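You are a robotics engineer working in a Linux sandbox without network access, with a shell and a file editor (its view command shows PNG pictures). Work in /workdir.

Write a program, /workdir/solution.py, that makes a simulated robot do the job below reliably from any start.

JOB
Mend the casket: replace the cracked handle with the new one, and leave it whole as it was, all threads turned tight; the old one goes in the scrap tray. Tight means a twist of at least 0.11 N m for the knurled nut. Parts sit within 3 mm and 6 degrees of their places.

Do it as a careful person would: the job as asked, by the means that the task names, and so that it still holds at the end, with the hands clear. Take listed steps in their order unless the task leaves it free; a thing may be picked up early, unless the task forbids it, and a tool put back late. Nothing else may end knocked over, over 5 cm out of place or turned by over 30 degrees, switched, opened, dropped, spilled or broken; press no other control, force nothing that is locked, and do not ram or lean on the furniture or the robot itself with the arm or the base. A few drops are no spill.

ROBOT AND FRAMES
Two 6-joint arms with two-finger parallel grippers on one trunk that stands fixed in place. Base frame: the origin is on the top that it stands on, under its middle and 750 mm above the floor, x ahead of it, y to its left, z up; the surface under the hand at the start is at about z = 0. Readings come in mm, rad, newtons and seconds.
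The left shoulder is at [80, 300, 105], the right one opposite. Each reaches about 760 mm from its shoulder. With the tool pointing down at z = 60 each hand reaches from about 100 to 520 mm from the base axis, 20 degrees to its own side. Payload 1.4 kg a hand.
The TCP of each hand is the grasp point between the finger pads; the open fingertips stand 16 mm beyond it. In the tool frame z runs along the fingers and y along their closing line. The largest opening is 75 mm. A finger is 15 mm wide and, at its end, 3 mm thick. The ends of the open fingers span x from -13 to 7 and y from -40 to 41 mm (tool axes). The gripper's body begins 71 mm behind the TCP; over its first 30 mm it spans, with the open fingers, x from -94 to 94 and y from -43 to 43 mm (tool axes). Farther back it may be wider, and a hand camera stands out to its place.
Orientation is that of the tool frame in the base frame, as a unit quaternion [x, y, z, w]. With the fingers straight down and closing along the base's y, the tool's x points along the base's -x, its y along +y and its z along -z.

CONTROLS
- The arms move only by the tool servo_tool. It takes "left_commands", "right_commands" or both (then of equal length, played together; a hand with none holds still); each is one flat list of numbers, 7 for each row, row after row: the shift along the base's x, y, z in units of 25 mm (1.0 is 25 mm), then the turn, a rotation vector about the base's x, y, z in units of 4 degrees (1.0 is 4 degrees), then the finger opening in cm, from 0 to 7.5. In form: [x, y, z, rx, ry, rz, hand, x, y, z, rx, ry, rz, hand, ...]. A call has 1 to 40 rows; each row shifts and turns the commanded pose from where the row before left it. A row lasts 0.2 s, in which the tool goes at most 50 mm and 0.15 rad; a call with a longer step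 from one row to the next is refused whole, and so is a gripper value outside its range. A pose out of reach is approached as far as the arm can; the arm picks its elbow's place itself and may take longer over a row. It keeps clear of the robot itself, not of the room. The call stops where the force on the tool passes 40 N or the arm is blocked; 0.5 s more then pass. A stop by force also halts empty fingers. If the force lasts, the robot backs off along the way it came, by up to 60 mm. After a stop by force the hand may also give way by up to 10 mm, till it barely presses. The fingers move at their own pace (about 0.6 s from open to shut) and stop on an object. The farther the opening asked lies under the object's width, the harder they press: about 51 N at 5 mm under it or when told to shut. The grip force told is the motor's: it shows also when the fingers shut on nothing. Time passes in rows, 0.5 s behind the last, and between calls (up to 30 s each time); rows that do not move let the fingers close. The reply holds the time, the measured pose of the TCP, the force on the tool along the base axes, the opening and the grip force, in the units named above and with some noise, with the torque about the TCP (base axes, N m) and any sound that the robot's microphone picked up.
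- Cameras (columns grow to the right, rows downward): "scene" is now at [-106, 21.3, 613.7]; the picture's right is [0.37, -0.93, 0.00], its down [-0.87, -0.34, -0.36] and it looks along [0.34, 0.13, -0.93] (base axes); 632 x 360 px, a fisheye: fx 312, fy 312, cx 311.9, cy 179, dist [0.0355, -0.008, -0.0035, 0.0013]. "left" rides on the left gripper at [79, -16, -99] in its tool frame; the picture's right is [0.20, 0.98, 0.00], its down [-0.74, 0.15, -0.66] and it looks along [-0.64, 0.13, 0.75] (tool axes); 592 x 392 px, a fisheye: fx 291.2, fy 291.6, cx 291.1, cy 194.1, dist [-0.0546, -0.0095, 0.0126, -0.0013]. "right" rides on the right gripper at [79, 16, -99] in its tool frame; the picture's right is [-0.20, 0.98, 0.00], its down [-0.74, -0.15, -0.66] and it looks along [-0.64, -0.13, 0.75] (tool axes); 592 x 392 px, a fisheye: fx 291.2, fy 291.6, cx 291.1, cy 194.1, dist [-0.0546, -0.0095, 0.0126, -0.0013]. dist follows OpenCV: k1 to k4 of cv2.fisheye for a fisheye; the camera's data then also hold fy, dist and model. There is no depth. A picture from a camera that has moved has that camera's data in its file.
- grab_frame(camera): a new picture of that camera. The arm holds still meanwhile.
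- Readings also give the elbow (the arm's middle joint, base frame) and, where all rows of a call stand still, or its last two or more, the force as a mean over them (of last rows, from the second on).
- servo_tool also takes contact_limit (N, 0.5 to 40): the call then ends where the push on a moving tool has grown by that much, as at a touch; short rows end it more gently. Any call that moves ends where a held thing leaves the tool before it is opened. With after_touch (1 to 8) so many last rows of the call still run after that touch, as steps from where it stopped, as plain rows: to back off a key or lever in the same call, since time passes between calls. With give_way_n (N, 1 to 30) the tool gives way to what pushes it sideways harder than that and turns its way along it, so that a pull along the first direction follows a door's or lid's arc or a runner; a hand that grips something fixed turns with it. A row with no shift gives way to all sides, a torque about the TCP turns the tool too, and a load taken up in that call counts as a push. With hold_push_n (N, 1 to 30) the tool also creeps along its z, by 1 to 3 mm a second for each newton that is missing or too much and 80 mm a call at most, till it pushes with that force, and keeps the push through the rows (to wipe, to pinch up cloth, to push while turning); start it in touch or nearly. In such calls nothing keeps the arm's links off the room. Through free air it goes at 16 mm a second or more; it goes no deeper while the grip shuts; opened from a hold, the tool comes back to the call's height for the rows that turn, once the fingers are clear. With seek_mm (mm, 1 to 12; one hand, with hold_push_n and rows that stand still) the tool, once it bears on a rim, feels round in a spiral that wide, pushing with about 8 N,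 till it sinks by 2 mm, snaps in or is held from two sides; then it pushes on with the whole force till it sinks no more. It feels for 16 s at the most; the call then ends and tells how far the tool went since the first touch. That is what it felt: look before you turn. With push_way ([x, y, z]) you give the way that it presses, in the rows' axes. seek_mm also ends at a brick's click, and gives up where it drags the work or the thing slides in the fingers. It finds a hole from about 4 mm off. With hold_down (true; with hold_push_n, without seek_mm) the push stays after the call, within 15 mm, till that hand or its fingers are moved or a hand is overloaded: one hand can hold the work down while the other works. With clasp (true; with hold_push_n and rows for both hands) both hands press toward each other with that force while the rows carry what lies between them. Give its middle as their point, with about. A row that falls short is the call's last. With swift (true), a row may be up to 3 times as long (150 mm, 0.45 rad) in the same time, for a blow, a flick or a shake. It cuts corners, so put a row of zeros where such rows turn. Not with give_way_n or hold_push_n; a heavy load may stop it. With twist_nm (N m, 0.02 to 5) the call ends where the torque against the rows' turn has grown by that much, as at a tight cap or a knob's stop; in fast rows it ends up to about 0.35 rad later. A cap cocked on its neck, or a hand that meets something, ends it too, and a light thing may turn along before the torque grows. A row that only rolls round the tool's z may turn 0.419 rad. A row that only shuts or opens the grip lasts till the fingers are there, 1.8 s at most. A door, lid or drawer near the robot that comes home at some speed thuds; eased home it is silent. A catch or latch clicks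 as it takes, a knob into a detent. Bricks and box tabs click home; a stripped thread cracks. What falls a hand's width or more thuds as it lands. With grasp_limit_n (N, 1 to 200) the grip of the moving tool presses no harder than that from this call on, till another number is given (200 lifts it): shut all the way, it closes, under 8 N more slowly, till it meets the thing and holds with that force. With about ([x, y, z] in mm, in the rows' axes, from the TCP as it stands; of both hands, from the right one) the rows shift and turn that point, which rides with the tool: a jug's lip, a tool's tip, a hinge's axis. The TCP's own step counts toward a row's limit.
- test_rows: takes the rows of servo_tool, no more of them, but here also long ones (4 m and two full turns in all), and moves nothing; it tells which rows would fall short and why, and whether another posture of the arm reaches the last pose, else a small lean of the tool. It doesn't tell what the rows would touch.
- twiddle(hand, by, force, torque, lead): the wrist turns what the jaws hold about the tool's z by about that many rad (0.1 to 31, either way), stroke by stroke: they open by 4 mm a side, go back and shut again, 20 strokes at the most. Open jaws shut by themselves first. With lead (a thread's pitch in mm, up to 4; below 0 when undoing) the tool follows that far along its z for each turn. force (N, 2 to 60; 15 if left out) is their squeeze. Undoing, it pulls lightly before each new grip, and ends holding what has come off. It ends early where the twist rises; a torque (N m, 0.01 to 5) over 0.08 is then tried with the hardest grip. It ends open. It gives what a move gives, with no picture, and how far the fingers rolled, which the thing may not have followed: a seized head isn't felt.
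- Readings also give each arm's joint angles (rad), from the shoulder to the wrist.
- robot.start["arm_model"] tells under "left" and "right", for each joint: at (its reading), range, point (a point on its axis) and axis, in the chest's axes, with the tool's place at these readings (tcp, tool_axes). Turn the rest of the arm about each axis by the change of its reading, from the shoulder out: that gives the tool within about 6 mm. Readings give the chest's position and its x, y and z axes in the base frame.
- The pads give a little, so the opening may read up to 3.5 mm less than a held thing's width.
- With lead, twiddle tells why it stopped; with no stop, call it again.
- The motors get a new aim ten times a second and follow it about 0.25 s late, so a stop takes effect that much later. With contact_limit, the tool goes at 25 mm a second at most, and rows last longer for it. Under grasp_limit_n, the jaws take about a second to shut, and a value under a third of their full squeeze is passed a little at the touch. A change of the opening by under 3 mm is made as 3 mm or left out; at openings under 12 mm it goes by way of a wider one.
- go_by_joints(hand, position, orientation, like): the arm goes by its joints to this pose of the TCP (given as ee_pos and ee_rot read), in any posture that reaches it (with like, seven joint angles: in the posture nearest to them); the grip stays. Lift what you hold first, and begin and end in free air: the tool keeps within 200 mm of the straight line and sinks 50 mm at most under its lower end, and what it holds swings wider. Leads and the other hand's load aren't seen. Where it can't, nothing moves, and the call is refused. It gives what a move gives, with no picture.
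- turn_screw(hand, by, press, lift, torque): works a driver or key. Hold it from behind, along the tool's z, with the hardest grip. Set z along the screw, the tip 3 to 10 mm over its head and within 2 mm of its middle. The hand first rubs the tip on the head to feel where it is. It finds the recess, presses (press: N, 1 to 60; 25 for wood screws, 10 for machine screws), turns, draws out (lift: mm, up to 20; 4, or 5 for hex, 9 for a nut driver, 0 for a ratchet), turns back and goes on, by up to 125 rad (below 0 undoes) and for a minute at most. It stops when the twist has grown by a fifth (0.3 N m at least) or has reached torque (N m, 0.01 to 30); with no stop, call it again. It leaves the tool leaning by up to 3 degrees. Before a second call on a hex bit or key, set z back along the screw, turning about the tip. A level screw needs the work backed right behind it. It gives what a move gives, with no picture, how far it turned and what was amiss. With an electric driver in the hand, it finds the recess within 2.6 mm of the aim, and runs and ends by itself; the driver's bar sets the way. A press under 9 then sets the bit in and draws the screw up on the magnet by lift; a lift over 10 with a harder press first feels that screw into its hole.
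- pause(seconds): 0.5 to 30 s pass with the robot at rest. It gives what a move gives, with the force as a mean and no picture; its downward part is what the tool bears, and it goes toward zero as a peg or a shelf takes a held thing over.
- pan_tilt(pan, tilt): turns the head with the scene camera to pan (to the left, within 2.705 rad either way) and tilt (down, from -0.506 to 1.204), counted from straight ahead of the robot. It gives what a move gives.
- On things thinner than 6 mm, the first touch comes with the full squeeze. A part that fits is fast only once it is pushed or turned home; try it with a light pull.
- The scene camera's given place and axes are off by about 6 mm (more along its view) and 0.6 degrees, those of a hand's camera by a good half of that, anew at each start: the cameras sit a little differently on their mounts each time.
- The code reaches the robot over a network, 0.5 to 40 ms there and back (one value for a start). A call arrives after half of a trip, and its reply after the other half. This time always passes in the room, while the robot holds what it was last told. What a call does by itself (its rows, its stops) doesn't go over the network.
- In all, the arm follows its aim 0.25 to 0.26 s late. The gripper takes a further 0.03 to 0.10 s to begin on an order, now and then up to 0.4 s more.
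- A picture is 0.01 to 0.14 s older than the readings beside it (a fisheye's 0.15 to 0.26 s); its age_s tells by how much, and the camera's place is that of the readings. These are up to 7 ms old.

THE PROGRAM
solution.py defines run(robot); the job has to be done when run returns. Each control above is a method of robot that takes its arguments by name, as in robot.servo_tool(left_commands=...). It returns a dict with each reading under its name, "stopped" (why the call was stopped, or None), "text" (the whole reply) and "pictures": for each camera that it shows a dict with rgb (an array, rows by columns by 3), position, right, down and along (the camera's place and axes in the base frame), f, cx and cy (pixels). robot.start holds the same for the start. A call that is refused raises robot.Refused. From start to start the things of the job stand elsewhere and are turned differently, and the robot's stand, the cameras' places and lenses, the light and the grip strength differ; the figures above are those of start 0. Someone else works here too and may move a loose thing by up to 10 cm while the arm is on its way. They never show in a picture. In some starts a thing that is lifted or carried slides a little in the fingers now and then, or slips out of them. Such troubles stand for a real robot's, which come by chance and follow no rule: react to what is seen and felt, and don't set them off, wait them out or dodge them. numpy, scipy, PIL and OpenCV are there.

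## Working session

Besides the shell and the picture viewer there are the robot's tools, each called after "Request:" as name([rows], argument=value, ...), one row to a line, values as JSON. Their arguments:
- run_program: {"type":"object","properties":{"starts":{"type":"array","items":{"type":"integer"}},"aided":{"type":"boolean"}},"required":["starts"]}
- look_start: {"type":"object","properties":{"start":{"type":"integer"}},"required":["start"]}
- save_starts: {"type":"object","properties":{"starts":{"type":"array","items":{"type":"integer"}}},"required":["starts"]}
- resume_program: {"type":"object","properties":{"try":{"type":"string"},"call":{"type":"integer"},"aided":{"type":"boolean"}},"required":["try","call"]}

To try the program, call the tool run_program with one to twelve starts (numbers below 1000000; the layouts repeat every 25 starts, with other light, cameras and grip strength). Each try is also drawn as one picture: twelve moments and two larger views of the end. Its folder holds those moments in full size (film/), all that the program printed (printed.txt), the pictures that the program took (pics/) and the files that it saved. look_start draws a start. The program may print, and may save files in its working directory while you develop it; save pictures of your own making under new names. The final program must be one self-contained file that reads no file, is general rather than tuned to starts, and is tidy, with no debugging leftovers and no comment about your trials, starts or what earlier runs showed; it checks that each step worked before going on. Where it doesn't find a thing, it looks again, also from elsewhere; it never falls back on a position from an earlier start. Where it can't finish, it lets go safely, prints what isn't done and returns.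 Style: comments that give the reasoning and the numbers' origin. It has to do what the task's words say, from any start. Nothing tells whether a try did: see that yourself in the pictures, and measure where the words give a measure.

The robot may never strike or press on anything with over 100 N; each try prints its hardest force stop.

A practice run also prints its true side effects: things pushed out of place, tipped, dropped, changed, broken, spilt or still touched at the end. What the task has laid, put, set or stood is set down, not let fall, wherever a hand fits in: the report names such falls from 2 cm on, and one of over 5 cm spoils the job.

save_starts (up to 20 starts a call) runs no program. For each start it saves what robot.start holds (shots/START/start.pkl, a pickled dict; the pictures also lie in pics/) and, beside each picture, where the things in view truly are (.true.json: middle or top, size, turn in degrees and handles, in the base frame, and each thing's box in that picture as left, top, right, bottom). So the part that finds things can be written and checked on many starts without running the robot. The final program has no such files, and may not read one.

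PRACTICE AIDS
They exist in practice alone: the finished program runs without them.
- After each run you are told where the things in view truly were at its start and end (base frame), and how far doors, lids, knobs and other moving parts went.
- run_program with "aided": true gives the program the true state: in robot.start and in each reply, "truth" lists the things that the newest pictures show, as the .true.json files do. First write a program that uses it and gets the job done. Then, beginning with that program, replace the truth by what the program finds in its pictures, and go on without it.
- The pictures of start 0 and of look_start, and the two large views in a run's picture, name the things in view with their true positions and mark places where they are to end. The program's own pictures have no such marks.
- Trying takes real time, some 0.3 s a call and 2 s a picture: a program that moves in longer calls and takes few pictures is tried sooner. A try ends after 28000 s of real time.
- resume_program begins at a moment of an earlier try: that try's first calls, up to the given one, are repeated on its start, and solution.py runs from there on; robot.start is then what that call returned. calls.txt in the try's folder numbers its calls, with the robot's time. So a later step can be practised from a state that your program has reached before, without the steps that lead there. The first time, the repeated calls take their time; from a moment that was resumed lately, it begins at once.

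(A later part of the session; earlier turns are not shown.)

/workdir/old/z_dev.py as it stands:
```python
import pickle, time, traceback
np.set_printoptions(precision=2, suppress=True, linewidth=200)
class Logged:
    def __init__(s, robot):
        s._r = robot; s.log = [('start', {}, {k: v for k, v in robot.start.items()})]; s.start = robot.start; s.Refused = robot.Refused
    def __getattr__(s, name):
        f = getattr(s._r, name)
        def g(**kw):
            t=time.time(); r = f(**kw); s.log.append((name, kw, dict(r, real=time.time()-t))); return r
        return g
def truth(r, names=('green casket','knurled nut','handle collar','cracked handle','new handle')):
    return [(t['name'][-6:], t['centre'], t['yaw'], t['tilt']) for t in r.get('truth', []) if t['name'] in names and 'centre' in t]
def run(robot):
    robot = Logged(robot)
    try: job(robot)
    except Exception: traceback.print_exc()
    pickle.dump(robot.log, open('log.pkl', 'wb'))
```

View /workdir/pics/m1.png

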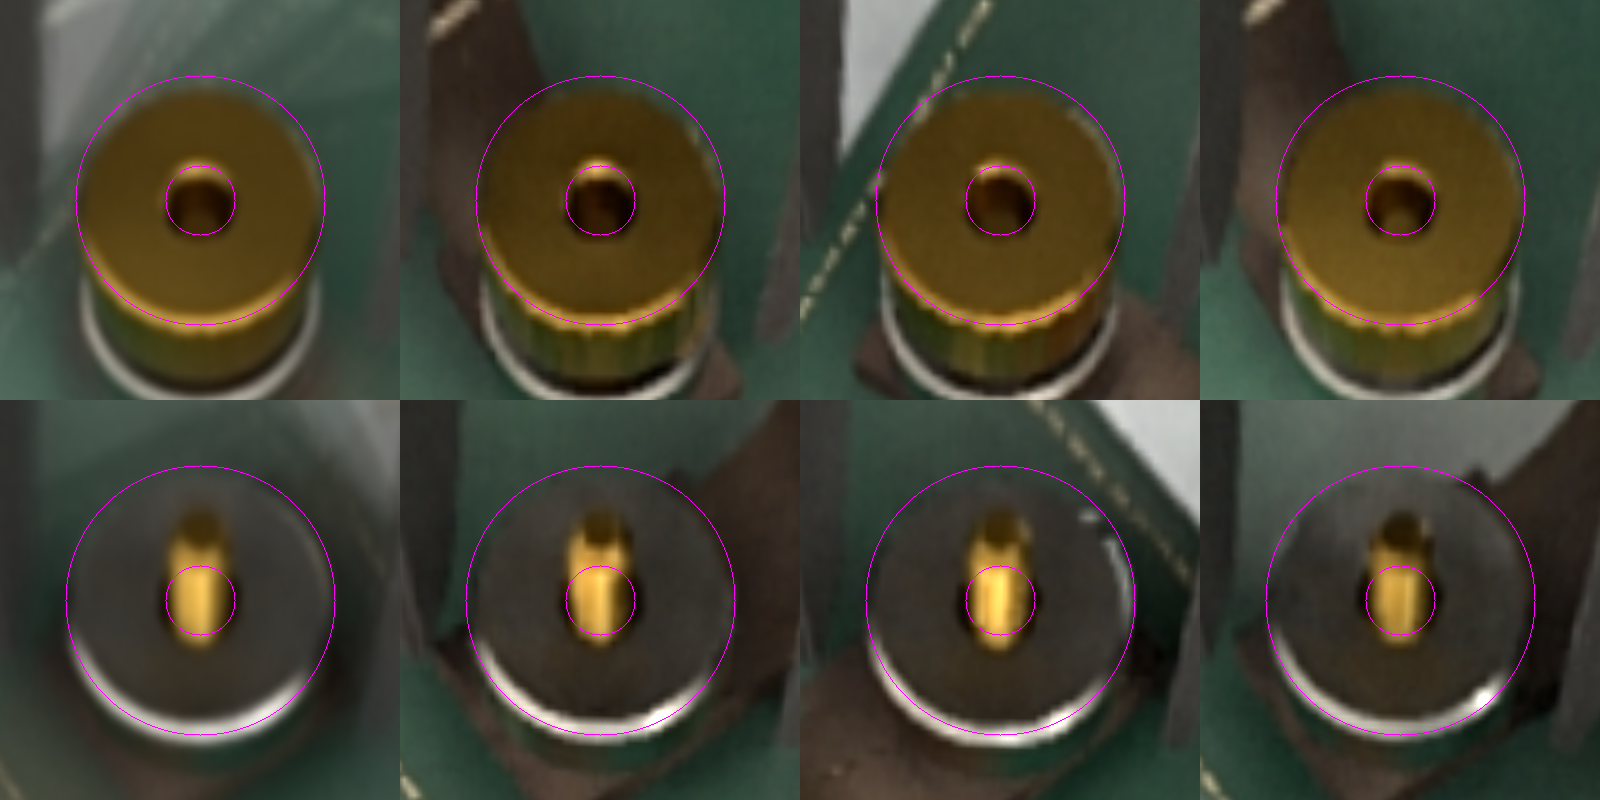

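```bash
cd /workdir; ls; ls runs | tail -30; cat build.sh; wc -l src/*; cat src/a_base.py
```

```text
an1.py
an10.py
an11.py
an12.py
an13.py
an14.py
an15.py
an16.py
an17.py
an18.py
an2.py
an3.py
an4.py
an5.py
an6.py
an7.py
an8.py
an9.py
build.sh
cal0.pkl
dev.py
fing.pkl
fing2.pkl
kin.py
mont.py
old
pic.py
pics
runs
shots
show.py
solution.py
src
start0
vis0.py
003_start0
004_start0
005_start0
006_start0
007_start0
008_start0
009_start0
010_start16
010_start3
010_start7
010_start9
011_start0
011_start10
011_start20
011_start3
011_start7
011_start9
012_start0
012_start10
012_start12
012_start20
012_start3
012_start30
012_start41
012_start9
013_start7
014_start12
014_start7
#!/bin/bash
# usage: build.sh [last step] [resume state file]
cd /workdir; cat src/[a-h]_*.py src/z_dev.py > solution.py
echo "LAST = ${1:-99}" >> solution.py
if [ -n "$2" ]; then echo "RESUME = '/workdir/$2'" >> solution.py; else echo "RESUME = None" >> solution.py; fi
python3 -m py_compile solution.py && rm -rf __pycache__; date
  226 src/a_base.py
  194 src/b_arm.py
  220 src/c_vis.py
  341 src/d_job.py
   49 src/z_dev.py
 1030 total
import cv2
import numpy as np
from scipy.spatial.transform import Rotation

LID = 62.0                    # height of the lid's top
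STITCH = (104.0, 52.0, 7.0)   # half sides and corner radius of the seam round the lid
STUD_X, STUD_TOP = 80.0, 84.0
TAB = 5.0                     # thickness of a handle's ends
PINCH = 11.0                  # things are held this far beyond the TCP, 5 mm short of the fingertips
UP = np.array([0.0, 0.0, 1.0])


class Trouble(Exception):
    """A step did not work and could not be put right."""


# ---------------------------------------------------------------- geometry

def spin(axis, angle):
    """Rotation matrix about a unit axis."""
    x, y, z = axis
    cross = np.array([[0, -z, y], [z, 0, -x], [-y, x, 0]])
    return np.eye(3) + np.sin(angle) * cross + (1 - np.cos(angle)) * cross @ cross


def rotvec(matrix):
    return Rotation.from_matrix(matrix).as_rotvec()


def turned(vector):
    return Rotation.from_rotvec(vector).as_matrix()


def wrap(angle):
    return (angle + np.pi) % (2 * np.pi) - np.pi


def tool_axes(yaw, lean=0.0, tilt=0.0):
    """Fingers down and the camera facing along yaw; the tips lean that way and tilt to the left of it."""
    return spin(UP, yaw) @ spin((0, 1, 0), -lean) @ spin((1, 0, 0), tilt) @ np.diag([-1.0, 1.0, -1.0])


def place(frame, points):
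    """Points of a thing that lies at frame = (x, y, yaw), in the base frame."""
    return np.asarray(points, float) @ spin(UP, frame[2]).T + [frame[0], frame[1], 0]


def local(frame, points):
    """The inverse of place."""
    return (np.asarray(points, float) - [frame[0], frame[1], 0]) @ spin(UP, frame[2])


def box_distance(xy, a, b, r=0.0):
    """Signed distance from the rounded rectangle with half sides a and b."""
    d = np.abs(xy[..., :2]) - [a - r, b - r]
    return np.linalg.norm(np.maximum(d, 0), axis=-1) + np.minimum(d.max(-1), 0) - r


def circle(radius, z, count, x=0.0):
    """Points and tangents of a level circle, anticlockwise."""
    angle = (np.arange(count) + 0.5) * 2 * np.pi / count
    c, s = np.cos(angle), np.sin(angle)
    return np.c_[x + radius * c, radius * s, 0 * c + z], np.c_[-s, c, 0 * c]


def polyline(corners, z, step):
    """Points and tangents along level straight edges, keeping half a step off the corners."""
    points, tangents = [], []
    corners = np.c_[corners, np.full(len(corners), z)]
    for a, b in zip(corners, corners[1:]):
        count = max(round(np.linalg.norm(b - a) / step), 1)
        points += [a + (b - a) * (k + 0.5) / count for k in range(count)]
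        tangents += [(b - a) / np.linalg.norm(b - a)] * count
    return np.array(points), np.array(tangents)


def rectangle(a, b, z, step):
    return polyline([(a, -b), (a, b), (-a, b), (-a, -b), (a, -b)], z, step)


def join(*outlines):
    return tuple(np.vstack(each) for each in zip(*outlines))


# ---------------------------------------------------------------- pictures

class View:
    """One fisheye picture, with the pose that its camera is believed to have."""

    def __init__(self, picture):
        self.rgb = picture["rgb"].astype(np.float32)
        self.focal = np.array([picture["f"], picture["fy"]])
        self.centre = np.array([picture["cx"], picture["cy"]])
        self.dist = np.array(picture["dist"])
        self.pos = np.array(picture["position"], float)
        axes = np.array([picture["right"], picture["down"], picture["along"]]).T
        self.axes = Rotation.from_matrix(axes).as_matrix()
        # Hue as log(red / green) and log(green / blue): free of shade, and of the colour cast once the
        # grey bench is taken as neutral.
        logs = np.log(cv2.GaussianBlur(self.rgb, (0, 0), 0.7) + 6)
        hue = logs[..., :2] - logs[..., 1:]
        grey = (np.abs(hue).max(2) < 0.17) & (self.rgb[..., 1] > 70)
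        self.red, self.yellow = np.moveaxis(hue - (np.median(hue[grey], 0) if grey.any() else 0), 2, 0)
        self.light = logs[..., 1] - (np.median(logs[..., 1][grey]) if grey.any() else 4.8)

    def share(self, colour):
        """How surely each pixel has the colour, 0 to 1. Ramps end short of the things' own hues."""
        def ramp(value, low, high):
            return np.clip((value - low) / (high - low), 0, 1).astype(np.float32)

        red, yellow = self.red, self.yellow
        if colour == "green":     # the casket: -0.15 to -0.29, 0.13
            return ramp(yellow - red, 0.1, 0.22) * ramp(red, -0.02, -0.08)
        if colour == "tan":       # the new handle: 0.40, 0.55
            return ramp(np.minimum(red / 0.4, yellow / 0.55), 0.15, 0.85)
        if colour == "red":       # the tray: 0.8, 0.1
            return ramp(red - yellow, 0.1, 0.6)
        if colour == "brass":     # the nuts: 0.2, over 0.6
            return ramp(yellow - np.abs(red), 0.2, 0.45) * ramp(red, -0.08, 0.02)
        # the cracked handle: 0.19, 0.18 and half as bright as the bench
        return ramp(np.minimum(red, yellow), 0.04, 0.12) * ramp(red, 0.5, 0.35) * ramp(self.light, -0.15, -0.4)

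    def stretch(self, angle):
        return np.polyval([*self.dist[::-1], 1.0], angle * angle)

    def pixels(self, points):
        p = (np.asarray(points, float) - self.pos) @ self.axes
        radius = np.hypot(p[..., 0], p[..., 1]) + 1e-9
        angle = np.minimum(np.arctan2(radius, p[..., 2]), 1.4)   # the lens formula folds over farther out
        return p[..., :2] * (angle * self.stretch(angle) / radius)[..., None] * self.focal + self.centre

    def rays(self, pixels):
        """Unit rays in the camera's own axes."""
        m = (np.asarray(pixels, float) - self.centre) / self.focal
        radius = np.hypot(m[..., 0], m[..., 1]) + 1e-9
        angle = radius
        for _ in range(8):
            angle = radius / self.stretch(angle)
        return np.concatenate([m * (np.sin(angle) / radius)[..., None], np.cos(angle)[..., None]], -1)

    def hit(self, rays, z):
        """Where the rays meet the level plane at height z (far away if they don't)."""
        d = rays @ self.axes.T
        return self.pos + d * ((z - self.pos[2]) / np.minimum(d[..., 2], -1e-3))[..., None]


def sample(image, pixels):
    """Interpolated values of an image at an array of pixels; zero outside it."""
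    shape = pixels.shape[:-1]
    flat = pixels.reshape(-1, 2).astype(np.float32)
    grid = np.resize(flat, (len(flat) // 256 + 1, 256, 2))
    values = cv2.remap(image, grid[..., 0], grid[..., 1], cv2.INTER_LINEAR)
    return values.reshape(-1, *image.shape[2:])[:len(flat)].reshape(shape + image.shape[2:])


def peak(profiles, offsets):
    """Offset and height of each row's highest value, refined by a parabola."""
    rows = np.arange(len(profiles))
    i = np.clip(profiles.argmax(1), 1, len(offsets) - 2)
    a, b, c = (profiles[rows, i + k] for k in (-1, 0, 1))
    shift = np.clip(0.5 * (a - c) / np.minimum(a - 2 * b + c, -1e-6), -1, 1)
    return offsets[i] + shift * (offsets[1] - offsets[0]), b


def robust_fit(residuals, mean, cov, start, scale, rounds=3):
    """Gauss-Newton with Cauchy weights and a Gaussian prior; gives the estimate and its covariance."""
    info = np.linalg.inv(cov)
    steps = 1e-3 * np.sqrt(np.diag(cov))
    x = np.array(start, float)
    for _ in range(rounds):
        r = residuals(x)
        jac = np.array([(residuals(x + h * e) - r) / h for h, e in zip(steps, np.eye(len(x)))]).T
        weight = 1 / (scale ** 2 + r ** 2)
        total = jac.T @ (weight[:, None] * jac) + info
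        x -= np.linalg.solve(total, jac.T @ (weight * r) + info @ (x - mean))
    return x, np.linalg.inv(total)


def search(view, image, inside, outside, centre, span, yaws, cell=3.0):
    """Tries a shape at every place within span of centre: the image is to be 1 at the inside points
    and 0 at the outside ones. Gives the best frame (x, y, yaw) and its score, 1 at most."""
    points = np.vstack([inside, outside])
    weights = np.r_[np.full(len(inside), 1 / len(inside)), np.full(len(outside), -1 / max(len(outside), 1))]
    rim = int(np.linalg.norm(points[:, :2], axis=1).max() / cell) + 1
    nx, ny = (2 * (np.ones(2) * span // cell) + 1).astype(int)
    grid = np.mgrid[-rim:nx + rim, -rim:ny + rim].transpose(1, 2, 0) - [nx // 2, ny // 2]
    grid = grid * cell + centre[:2]
    maps = {z: sample(image, view.pixels(np.dstack([grid, np.full(grid.shape[:2], z)]))) for z in set(points[:, 2])}
    best = (None, -1.0)
    for yaw in yaws:
        score = np.zeros((nx, ny), np.float32)
        cells = np.round(place((0, 0, yaw), points)[:, :2] / cell).astype(int) + rim
        for (i, j), z, weight in zip(cells, points[:, 2], weights):
            score += np.float32(weight) * maps[z][i:i + nx, j:j + ny]
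        i, j = np.unravel_index(score.argmax(), score.shape)
        if score[i, j] > best[1]:
            best = (np.r_[grid[i + rim, j + rim], yaw], float(score[i, j]))
    return best


def fit_outline(view, image, outline, start, spread, reaches, floor):
    """Moves outline(x) -> (points, tangents) onto the image's edges; x is expected within spread of start.

    A plain image is to fall outward across the outline; in a colour image any edge counts. Gives x and,
    for each point, whether an edge steeper than floor lies on it.
    """
    x = np.array(start, float)
    for reach in reaches:
        points, tangents = outline(x)
        edge = view.pixels(points)
        along = view.pixels(points + 0.01 * tangents) - edge
        normal = along[:, ::-1] * [-1, 1] / (np.linalg.norm(along, axis=1)[:, None] + 1e-12)
        offsets = np.arange(-reach, reach + 0.1, 0.5)
        slopes = np.gradient(sample(image, edge[:, None] + offsets[:, None] * normal[:, None]), 0.5, axis=1)
        shift, slope = peak(-slopes if image.ndim == 2 else np.linalg.norm(slopes, axis=2), offsets)
        within = (edge > reach + 1).all(1) & (edge < np.array(image.shape[1::-1]) - reach - 2).all(1)
        good = within & (slope > floor) & (np.abs(shift) < reach - 0.25)
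        seen = edge + shift[:, None] * normal

        def residuals(x):
            return ((seen - view.pixels(outline(x)[0])) * normal).sum(1) * good

        x, _ = robust_fit(residuals, np.array(start, float), np.diag(spread) ** 2, x, reach / 8)
    return x, good & (np.abs(residuals(x)) < 0.8)
```

```bash
cd /workdir; cat src/b_arm.py; cat src/z_dev.py
```

```text
# ---------------------------------------------------------------- the arms

class Arm:
    """One arm, steered joint by joint through the poses that servo_tool takes.

    A joint rests anywhere within a friction band round its aim, so the aim is put ahead of the wanted
    angle by that band. The true angles are the read ones plus offsets that the pictures tell.
    A pose is (x, y, z, yaw, lean, tilt): the pinch point, and the angles of tool_axes.
    """

    BAND = np.array([9, 14, 16, 7, 9, 13]) * 1e-3   # rad: how far each joint lags behind a slow aim
    JOINTS = [0, 1, 3, 4, 5, 6]                     # the third of the seven listed joints is a dummy

    def __init__(self, robot, side):
        self.robot, self.side = robot, side
        start = robot.start
        model = start["arm_model"][side]
        chest, axes = np.array(start["chest position"]), np.array(start["chest axes"]).T
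        self.zero = np.array(model["at"])[self.JOINTS]
        self.low, self.high = np.array(model["range"])[self.JOINTS].T
        self.points = np.array(model["point"])[self.JOINTS] @ axes.T + chest
        self.hinges = np.array(model["axis"])[self.JOINTS] @ axes.T
        self.hinges /= np.linalg.norm(self.hinges, axis=1)[:, None]
        self.zero_pos = axes @ model["tcp"] + chest
        self.zero_axes = Rotation.from_matrix(axes @ np.array(model["tool_axes"]).T).as_matrix()
        self.offsets = np.zeros(6)
        self.eye = None
        self.read(start)
        self.aim = self.q.copy()
        self.opening = 75.0

    def forward(self, q, ahead=0.0):
        """The point that far ahead of the TCP, the tool's axes and the Jacobian at these joint angles."""
        turn, shift = np.eye(3), np.zeros(3)
        hinges, points = [], []
        for hinge, point, angle in zip(self.hinges, self.points, q - self.zero):
            hinges.append(turn @ hinge)
            points.append(turn @ point + shift)
            step = spin(hinge, angle)
            shift = shift + turn @ (point - step @ point)
            turn = turn @ step
        axes = turn @ self.zero_axes
        pos = turn @ self.zero_pos + shift + ahead * axes[:, 2]
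        hinges = np.array(hinges)
        return pos, axes, np.vstack([np.cross(hinges, pos - points).T, hinges.T])

    def bearing(self, point):
        """The direction in which a point lies from the arm's foot."""
        return np.arctan2(point[1] - self.points[0, 1], point[0] - self.points[0, 0])

    def angles(self, pose, near=None):
        """The joint readings at which the tool truly has this pose, or None."""
        if near is None:
            bearing = self.bearing(pose)
            near = np.r_[-bearing, self.zero[1:5], pose[3] - bearing]
        q, axes = near + self.offsets, tool_axes(*pose[3:])
        scale = np.array([1, 1, 1, 200, 200, 200])   # a turn counts like a shift at 200 mm
        for _ in range(20):
            p, a, jac = self.forward(q, PINCH)
            error = np.r_[pose[:3] - p, rotvec(axes @ a.T)] * scale
            if np.linalg.norm(error) < 0.02:
                return q - self.offsets
            jac = jac * scale[:, None]
            step = np.linalg.solve(jac.T @ jac + 4 * np.eye(6), jac.T @ error)
            q += step * min(1, 0.5 / np.abs(step).max())
        return None

    def room(self, pose):
        """How far the nearest joint is from its end in this pose (rad); below zero if out of reach."""
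        q = self.angles(np.array(pose, float))
        return -1.0 if q is None else min((q - self.low).min(), (self.high - q).min())

    def read(self, reply):
        """Takes in a reply. The angles come rounded to 0.1 degrees, so the finer TCP reading refines them."""
        self.reply = reply
        q = np.array(reply[self.side + "_joint angles"])[self.JOINTS]
        pos, axes, jac = self.forward(q)
        turn = Rotation.from_quat(reply[self.side + "_ee_rot"]).as_matrix() @ axes.T
        weight = np.r_[[1 / 0.1] * 3, [1 / 6e-4] * 9]
        error = np.r_[reply[self.side + "_ee_pos"] - pos, rotvec(turn), np.zeros(6)]
        system = np.vstack([jac, np.eye(6)])
        self.q = q + np.linalg.lstsq(system * weight[:, None], error * weight, rcond=None)[0]
        self.width = reply[self.side + "_gripper_width"]
        self.force = np.array(reply[self.side + "_ft_force"])
        self.moment = np.array(reply[self.side + "_moment"])

    def frame(self):
        """Where the pinch point truly is and how the tool is turned, as far as is known."""
        return self.forward(self.q + self.offsets, PINCH)[:2]

    def pose(self):
        point, axes = self.frame()
        yaw, pitch, tilt = Rotation.from_matrix(axes @ np.diag([-1.0, 1.0, -1.0])).as_euler("ZYX")
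        return np.r_[point, self.bearing(point) + wrap(yaw - self.bearing(point)), -pitch, tilt]

    def rows(self, aims, openings):
        pos, axes, _ = self.forward(self.aim)
        rows = []
        for aim, opening in zip(aims, openings):
            p, a, _ = self.forward(aim)
            rows += [*(p - pos) / 25, *np.degrees(rotvec(a @ axes.T)) / 4, opening / 10]
            pos, axes = p, a
        return {self.side + "_commands": [float(v) for v in rows]}

    def send(self, aims, openings=None, **options):
        """Plays joint aims as rows. Gives the reason if the robot stopped short, else None."""
        openings = np.broadcast_to(self.opening if openings is None else openings, len(aims))
        for k in range(0, len(aims), 40):
            reply = self.robot.servo_tool(**self.rows(aims[k:k + 40], openings[k:k + 40]), **options)
            self.read(reply)
            self.aim, self.opening = np.array(aims[:k + 40][-1]), openings[:k + 40][-1]
            if reply["stopped"] or "out of reach" in reply["text"]:
                print(reply["text"])
                self.aim = self.q.copy()
                return reply["stopped"] or "out of reach"
        return None

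    def path(self, start, end, step, turn):
        """Joint angles along the straight way between two poses, eased in and out."""
        size = max(np.linalg.norm(end[:3] - start[:3]) / step, np.linalg.norm(end[3:] - start[3:]) / turn)
        count = int(np.ceil(size + min(size, 1)))
        speed = np.minimum(np.minimum(np.arange(1, count + 1), np.arange(count, 0, -1)), 2.0)
        path, q = [], None
        for t in np.cumsum(speed) / speed.sum():
            q = self.angles(start + t * (end - start), q)
            if q is None:
                raise Trouble(f"the {self.side} arm has no way to {np.round(end[:3])}")
            path.append(np.clip(q, self.low + 0.03, self.high - 0.03))
        return path

    def lead(self, path):
        """The aims that drag the joints along a path of angles."""
        aims, at, lead = [], self.q.copy(), np.clip(self.aim - self.q, -self.BAND, self.BAND)
        for q in path:
            moves = np.abs(q - at) > 1.2e-3
            lead = np.where(moves, np.sign(q - at) * self.BAND, lead)
            at = np.where(moves, q, at)
            aims.append(at + lead)
        # The wrist follows 0.1 s (half a row) later than the big joints, so it is sent that much earlier,
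        # but not in the row before it starts: there the fingers may still have to open or shut.
        aims, steps = np.array(aims), np.diff([self.q, *path, path[-1]], axis=0)
        aims[:, 3:] += 0.48 * steps[1:, 3:] * steps[:-1].any(1)[:, None]
        return aims

    def move(self, *poses, opening=None, step=36.0, turn=0.11, **options):
        """Goes through the poses on straight ways."""
        path, start = [], self.pose()
        for pose in np.array(poses, float):
            path += self.path(start, pose, step, turn)
            start = pose
        stop = self.send(self.lead(path), opening, **options)
        if stop:
            raise Trouble(f"the {self.side} arm was stopped: {stop}")

    def grip(self, opening, **options):
        """Opens or shuts the fingers where they are; gives the width that they come to."""
        self.send([self.aim], opening, **options)
        return self.width

    def wait(self, seconds=0.5):
        self.read(self.robot.pause(seconds=seconds))

    def settle(self, pose, within=0.5, height=0.8, tries=5):
        """Nudges the joints until the pinch point is there; the wrist takes up what the stiffer joints leave."""
        for attempt in range(tries + 1):
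            p, a, jac = self.forward(self.q + self.offsets, PINCH)
            error, turn = pose[:3] - p, rotvec(tool_axes(*pose[3:]) @ a.T)
            coarse = abs(error[2]) > height or np.linalg.norm(turn) > 0.014 or np.linalg.norm(error) > 2.5
            if attempt == tries or not coarse and np.linalg.norm(error[:2]) < within:
                return error
            step = np.linalg.solve(jac, np.r_[error, turn])
            if not coarse:
                step[:] = 0
                step[3:5] = np.linalg.solve(jac[:2, 3:5], error[:2])
                step[5] = turn[2] - jac[5, 3:5] @ step[3:5] if abs(turn[2]) > 0.004 else 0
                step[3:5] = np.linalg.solve(jac[:2, 3:5], error[:2] - jac[:2, 5] * step[5])
            step /= max(1, np.abs(step).max() / 0.05)
            lead = self.aim - self.q
            moves = np.abs(step) > (1.5e-3 if coarse else 0.8e-3)
            ahead = np.sign(step) * np.clip(np.sign(step) * lead, 0.8 * self.BAND, 2.2 * self.BAND)
            self.send([self.q + np.where(moves, step + ahead, np.clip(lead, -0.8 * self.BAND, 0.8 * self.BAND))] * 2)

    def look(self):
        """A picture from the hand's camera, placed by the joint angles. The wrist needs a moment to come to rest."""
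        self.wait()
        view = View(self.robot.grab_frame(camera=self.side)["pictures"][self.side])
        self.mount(view, self.offsets)
        return view

    def mount(self, view, offsets):
        pos, axes, _ = self.forward(self.q + offsets)
        view.pos, view.axes = pos + axes @ self.eye[0], axes @ self.eye[1]


import pickle, time, traceback, os
np.set_printoptions(precision=2, suppress=True, linewidth=250)
SPEED = 0.24
class Logged:
    def __init__(s, robot):
        s._r = robot; s.log = [('start', {}, {k: v for k, v in robot.start.items()})]; s.start = robot.start; s.Refused = robot.Refused
    def __getattr__(s, name):
        f = getattr(s._r, name)
        def g(**kw):
            t = time.time(); r = f(**kw); s.log.append((name, kw, dict(r, real=time.time() - t)))
            if 'heard' in r['text'] or 'sound' in r['text']: print('SOUND', [l for l in r['text'].split('\n') if 'heard' in l or 'sound' in l])
            return r
        return g
def note(*a): print('   ', *a)
def report(job, tag, ok):
    a, T = job.arm, job.tracker
    tr = [t for t in a.reply.get('truth', []) if 'centre' in t]
    c = [t for t in tr if t['name'] == 'green casket']
    s = ''
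    if c:
        f = [*c[0]['centre'][:2], T.casket[2] + wrap(2 * (np.radians(c[0]['yaw']) - T.casket[2])) / 2]
        s = f"cask {c[0]['centre']} {c[0]['yaw']} {c[0]['tilt']} " + ' '.join(f"{t['name'].split()[0 if 'handle' in t['name'][4:] else 1][:3]}{local(f, t['centre']).round().astype(int)}{t['yaw']:.0f}/{t['tilt']}" for t in tr if t['name'] in ('knurled nut', 'handle collar', 'cracked handle', 'new handle') and np.linalg.norm(t['centre'][:2] - a.frame()[0][:2]) < 45)
    print(f"{len(job.robot.log) - 1 + job.base} t{a.reply['time_s']:.0f} {tag}", '' if ok is None else (ok, *np.round(T.quality).astype(int).tolist()), 'pinch', local(T.casket, a.frame()[0]).round(1), 'w', a.width, 'F', a.force, 'Mz', a.moment[2], s)
    if ok is not None:
        job.robot.log[-1][2]['meta'] = dict(tag=tag, casket=T.casket.copy(), offsets=a.offsets.copy(), q=a.q.copy(), width=a.width, eye=a.eye, truth=tr, side=a.side)
def dump(job, k):
    st = dict(k=k, calls=len(job.robot.log) - 1 + job.base, start=job.start0, things=job.things, parked=job.parked, T=(job.tracker.state, job.tracker.cov),
              arms=[(a.eye, a.offsets, a.aim, a.opening, job.tracker.last[a]) for a in job.arms], side=job.arms.index(job.arm))
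    pickle.dump(st, open(f'state{k}.pkl', 'wb')); print('== step', k, 'done at call', st['calls'])
def run(robot):
    robot = Logged(robot); first = 0; t0 = time.time(); out = sys.stdout; sys.stdout = open('dev.txt', 'w', buffering=1)
    try:
        if RESUME:
            st = pickle.load(open(RESUME, 'rb')); now = robot.start; robot.start = st['start']
            job = Job(robot); job.things, job.parked = st['things'], st['parked']; job.tracker.state, job.tracker.cov = st['T']
            now = robot.pause(seconds=0.5)
            for a, v in zip(job.arms, st['arms']):
                a.eye, a.offsets, a.aim, a.opening, job.tracker.last[a] = v; a.read(now)
            job.arm = job.arms[st['side']]; first = st['k'] + 1; job.base = st['calls']
        else:
            job = Job(robot); job.base = 0
        job.start0 = robot.start
        for k, (f, *args) in enumerate(job.steps()):
            if first <= k <= LAST:
                f(*args); dump(job, k)
    except Exception: traceback.print_exc(file=sys.stdout)
    pickle.dump(robot.log, open('log.pkl', 'wb'))
    print('real', time.time() - t0, 'cpu', time.process_time()); sys.stdout.close(); sys.stdout = out; print(''.join(open('dev.txt').readlines()[-3:])[-300:])
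import sys
```

```bash
cd /workdir; cat src/c_vis.py
```

```text
# ---------------------------------------------------------------- the hand's camera and the fingers

# Corners of a finger's outline in the tool frame (x, distance out from the pad, z), triangulated from
# pictures at several openings, and the edges between them: (from, to, which finger, samples).
FINGER = np.array([[-52.99, 2.45, -38.0], [-6.61, -0.41, 13.59], [5.53, 0.49, 16.41], [6.16, 3.01, 13.5],
                   [6.36, 7.5, -12.37], [6.35, 22.92, -49.31], [6.6, 25.97, -61.4], [-45.0, 24.33, -62.7],
                   [4.26, 25.04, -68.0]])
FINGER_EDGES = [(0, 1, -1, 20), (1, 2, -1, 2), (2, 3, -1, 1), (3, 4, -1, 8), (4, 5, -1, 14), (5, 6, -1, 2),
                (6, 7, -1, 8), (8, 5, 1, 6), (5, 4, 1, 12), (4, 3, 1, 8), (3, 2, 1, 1), (2, 1, 1, 3), (1, 0, 1, 14)]


def find_eye(view, side, reply):
    """The camera's place and axes in the tool frame, from the outline of the open fingers; None if unsure."""
    mirror = 1 if side == "left" else -1
    tool = Rotation.from_quat(reply[side + "_ee_rot"]).as_matrix()
    view.pos, view.axes = tool.T @ (view.pos - reply[side + "_ee_pos"]), tool.T @ view.axes
    half = [0, reply[side + "_gripper_width"] / 2, 0]
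    points, tangents = [], []
    for a, b, finger, count in FINGER_EDGES:
        flip = [1, finger * mirror, 1]
        for t in np.arange(1, count + 1) / (count + 1):
            points.append((FINGER[a] + t * (FINGER[b] - FINGER[a]) + half) * flip)
            tangents.append((FINGER[b] - FINGER[a]) * flip * mirror)
    points, tangents = np.array(points), np.array(tangents)
    dark = -cv2.GaussianBlur(view.rgb.mean(2), (0, 0), 0.7)

    def outline(x):
        """The fingers as the camera would see them if it were shifted by x[:3] and turned by x[3:]."""
        return (points - x[:3] - view.pos) @ turned(x[3:]) + view.pos, tangents

    # The mount is off by up to about 10 mm: first try a grid of shifts for dark fingers on a lighter ground.
    along = view.pixels(points + 0.01 * tangents) - view.pixels(points)
    normal = along[:, ::-1] * [-1, 1] / np.linalg.norm(along, axis=1)[:, None]
    shifts = np.mgrid[-12:13:1.5, -8:9:1.0, -12:13:1.5].reshape(3, -1).T
    edge = view.pixels(points - shifts[:, None])
    contrast = np.clip(sample(dark, edge - 2 * normal) - sample(dark, edge + 2 * normal), -15, 15).sum(1)
    x, on = fit_outline(view, dark, outline, np.r_[shifts[contrast.argmax()], 0, 0, 0],
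                        [3.5, 2.5, 3.5, 0.004, 0.004, 0.004], (5, 3, 2.5), 6)
    return (view.pos + x[:3], turned(x[3:]) @ view.axes) if on.mean() > 0.55 else None


# ---------------------------------------------------------------- the lid's stitches

def stitches(view):
    """Pixels on thin cream lines, their normals, and whether there is green to both sides."""
    smooth = cv2.GaussianBlur(np.log(view.rgb @ np.float32([0.7, 0.3, 0]) + 20), (0, 0), 1.0)
    gy, gx = np.gradient(smooth)
    xx, yy = cv2.Sobel(smooth, -1, 2, 0, ksize=1), cv2.Sobel(smooth, -1, 0, 2, ksize=1)
    xy = np.gradient(gx, axis=0)
    curve = (xx + yy) / 2 - np.hypot((xx - yy) / 2, xy)
    angle = 0.5 * np.arctan2(2 * xy, xx - yy) + np.pi / 2
    normal = np.dstack([np.cos(angle), np.sin(angle)])
    shift = normal * (-(gx * normal[..., 0] + gy * normal[..., 1]) / np.minimum(curve, -1e-6))[..., None]
    crest = (curve < -0.025) & (np.abs(shift).max(2) < 0.55)
    pixels, normal = np.argwhere(crest)[:, ::-1] + shift[crest], normal[crest]
    colours = cv2.GaussianBlur(view.rgb, (0, 0), 0.7)
    sides = pixels + np.array([-3.2, 3.2])[:, None, None] * normal
    # Thread adds much red, less green and little blue; the gleam on the lid's edge adds all three alike.
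    r, g, b = (sample(colours, pixels) - sample(colours, sides).mean(0)).T
    cream = (r > 8) & (g > 0.35 * r) & (b < 0.78 * r)
    green = sample(view.share("green"), sides).min(0) > 0.3
    return pixels[cream], normal[cream], green[cream]


class Tracker:
    """Kalman filter for the casket's frame (x, y, yaw) and both arms' joint offsets, fed by the lid's seam."""

    def __init__(self, arms):
        self.arms = arms
        self.state = np.zeros(15)
        self.cov = np.diag([1, 1, 1] + [0.025] * 12) ** 2   # the hands are off by "2 to 6 degrees" in all
        self.last = {arm: arm.q for arm in arms}

    @property
    def casket(self):
        return self.state[:3]

    def guess(self, casket, mm):
        """Forgets where the casket was."""
        self.state[:3] = casket
        self.cov[:3], self.cov[:, :3] = 0, 0
        self.loosen(mm)

    def loosen(self, mm):
        """The casket may have been pushed by about that much."""
        self.cov[:3, :3] += np.diag([mm, mm, mm / 150]) ** 2

    def update(self, arm, view):
        """Takes in a picture; False if it doesn't show the lid about where it should be."""
        first = 3 + 6 * self.arms.index(arm)
        part = np.r_[:3, first:first + 6]
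        # Sag changes the offsets a little with posture for good, and play by some 2.5 mrad for the moment.
        cov = self.cov.copy()
        cov[first:first + 6, first:first + 6] += np.eye(6) * (3e-4 + 0.002 * np.linalg.norm(arm.q - self.last[arm])) ** 2
        mean, prior = self.state[part], cov[np.ix_(part, part)] + np.diag([0] * 3 + [0.0025] * 6) ** 2
        pixels, normal, green = stitches(view)
        rays = view.rays(pixels[:, None] + [[0, 0], [1, 0], [0, 1]])

        def on_lid(x, rays):
            arm.mount(view, x[3:])
            return local(x, view.hit(rays, LID))

        # A coarse search first, so that the fit starts on the right lines.
        x = mean.copy()
        arm.mount(view, x[3:])
        image = np.zeros(view.light.shape, np.float32)
        image[tuple(np.clip(pixels[green].round().astype(int), 0, np.array(image.shape[::-1]) - 1).T[::-1])] = 1
        image = cv2.GaussianBlur(cv2.dilate(image, np.ones((7, 7))), (0, 0), 2)
        x[:3], _ = search(view, image, rectangle(*STITCH[:2], LID, 6)[0], np.zeros((0, 3)), x, 44,
                          x[2] + np.arange(-0.15, 0.16, 0.03), 2.0)
        shift = x[:3] - mean[:3]
        if shift @ np.linalg.solve(prior[:3, :3] + np.diag([2, 2, 0.02]) ** 2, shift) < 12:
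            x = mean.copy() if np.trace(prior[:2, :2]) < 8 else x
        for gate, scale in ((14, 4), (8, 2), (4, 1), (2, 0.5), (1.2, 0.5)):
            d = box_distance(on_lid(x, rays), *STITCH)
            slope = d[:, 1:] - d[:, :1]
            size = np.linalg.norm(slope, axis=1) + 1e-9   # mm for each pixel
            keep = (np.abs(d[:, 0]) < gate * size) & (np.abs((slope * normal).sum(1)) > 0.8 * size) & (size < 3)
            keep &= green | (gate < 5)
            x, post = robust_fit(lambda x: box_distance(on_lid(x, rays[keep, 0]), *STITCH) / size[keep], mean, prior, x, scale)
        points = on_lid(x, rays[:, 0])
        ends = keep & (np.abs(points[:, 0]) > 101) & (np.abs(points[:, 1]) < 46)
        strays = green & ~keep & (box_distance(points, *STITCH) < -4)
        self.quality = (keep.sum(), ends.sum(), strays.sum(), (x - mean) @ np.linalg.solve(prior, x - mean))
        if keep.sum() < 120:
            arm.mount(view, arm.offsets)
            return False
        gain = cov[:, part] @ np.linalg.inv(prior)
        self.state = self.state + gain @ (x - mean)
        self.cov = cov + gain @ (post - prior) @ gain.T
        self.last[arm] = arm.q
        arm.offsets = x[3:]
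        arm.mount(view, arm.offsets)
        return True


# ---------------------------------------------------------------- the handles, the tray and the casket from afar

# Middle line of a handle's bow: distance from its middle, height, half width, half thickness.
BOW = np.array([[0, 28, 9, 7], [15, 27, 9, 7], [30, 23.5, 9, 6.5], [40, 19, 9, 6], [48, 13, 9, 5], [61, 3, 9, 2.5]])
TRAY = (112.5, 40.0, 26.0)    # half length, half width and height


def bow(x):
    return [np.interp(np.abs(x), BOW[:, 0], column) for column in BOW[:, 1:].T]


def spot(view, thing, centre, span, level=0.0):
    """Looks for a thing within span of centre; gives its frame, good to some 10 mm, or None."""
    if thing == "casket":
        colour, need = "green", 0.45
        inside = np.vstack([rectangle(104, 52, LID, 20)[0], rectangle(70, 30, LID, 25)[0]])
        outside = np.vstack([rectangle(122, 70, z, 25)[0] for z in (0, LID)])
    elif thing == "tray":
        colour, need = "red", 0.35
        inside = np.vstack([rectangle(106, 34, TRAY[2], 15)[0], rectangle(80, 10, TRAY[2], 25)[0]])
        outside = np.vstack([rectangle(120, 48, z, 20)[0] for z in (0, TRAY[2])])
    else:
        colour, need = ("tan" if thing == "new handle" else "brown"), 0.45
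        x = np.arange(-90.0, 91, 7.5)
        line = np.c_[x, 0 * x, np.round(bow(x)[0] / 6) * 6 + level]
        inside = np.vstack([line + [0, y, 0] for y in (-4, 4)])
        outside = np.vstack([line + [0, y, 0] for y in (-21, 21)] + [[[x, y, level] for x in (-104, 104) for y in (-6, 0, 6)]])
    frame, score = search(view, view.share(colour), inside, outside, np.array(centre, float), span, np.radians(np.arange(0, 180, 4)))
    spot.score = score
    return frame if score > need else None


def handle_outline(view, origin, axes):
    """What the camera sees of a handle's edges: the ends' top faces, the holes and the bow's flanks."""
    end = polyline([(63, -12), (94, -12), (94, 12), (63, 12)], TAB, 2.5)
    hole, round_it = circle(3.9, TAB, 16, STUD_X)
    points, tangents = join(end, (hole, -round_it))
    points, tangents = join((points, tangents), (points * [-1, -1, 1], tangents * [-1, -1, 1]))
    x = np.arange(-36.0, 37, 4)
    z, width, depth = bow(x)
    middle = np.c_[x, 0 * x, z]
    along = np.gradient(middle, axis=0)
    across = np.cross(along, middle - (view.pos - origin) @ axes)
    oval = np.c_[depth, width, depth]
    flank = across * oval ** 2 / np.linalg.norm(across * oval, axis=1)[:, None]
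    points, tangents = join((points, tangents), (middle + flank, -along), (middle - flank, along))
    return points @ axes.T + origin, tangents @ axes.T


def uncovered(view, arm, points):
    """Which points the fingers and the palm leave in sight."""
    point, axes = arm.frame()
    mask = np.ones(view.light.shape, np.float32)
    for sign in (-1, 1):
        corners = (FINGER + [0, arm.width / 2, -PINCH]) * [1, sign, 1]
        cloud = (corners[:, None, None] + np.linspace(0, 1, 4)[:, None] * (corners - corners[:, None])[:, :, None]).reshape(-1, 3)
        hull = cv2.convexHull(view.pixels(cloud @ axes.T + point).round().astype(np.int32))
        cv2.fillConvexPoly(mask, hull, 0)
    mask[300:] = 0
    return sample(cv2.erode(mask, np.ones((7, 7))), view.pixels(points)) > 0.5


def fit_handle(view, arm, colour, origin, axes, spread, reaches):
    """A handle's pose near (origin, axes), and the share of its visible outline that was found."""
    def pose(x):
        return origin + axes @ x[:3], axes @ turned(x[3:])

    shown = uncovered(view, arm, handle_outline(view, origin, axes)[0])
    image = view.share(colour) * (np.clip(view.rgb[..., 0] / np.percentile(view.rgb[..., 0], 90), 0, 1) if colour == "tan" else 1)
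    x, on = fit_outline(view, cv2.GaussianBlur(image.astype(np.float32), (0, 0), 0.6),
                        lambda x: [each[shown] for each in handle_outline(view, *pose(x))], np.zeros(6), spread, reaches, 0.05)
    return *pose(x), on.sum() / max(shown.sum(), 60)


def fit_tray(view, arm, frame):
    """The tray's frame and floor level near a first guess, and the share of its rim that was found."""
    rim, along = rectangle(*TRAY, 4)
    straight = (np.abs(rim[:, :2]) < np.array(TRAY[:2]) - 8).any(1)
    shown = straight & uncovered(view, arm, place(frame, rim))
    x, on = fit_outline(view, view.share("red"), lambda x: (place(x, rim[shown]) + x[3] * UP, along[shown] @ spin(UP, x[2]).T),
                        np.r_[frame, 0], [8, 8, 0.05, 4], (14, 7, 3), 0.05)
    return x[:3], x[3], on.sum() / max(shown.sum(), 60)
```

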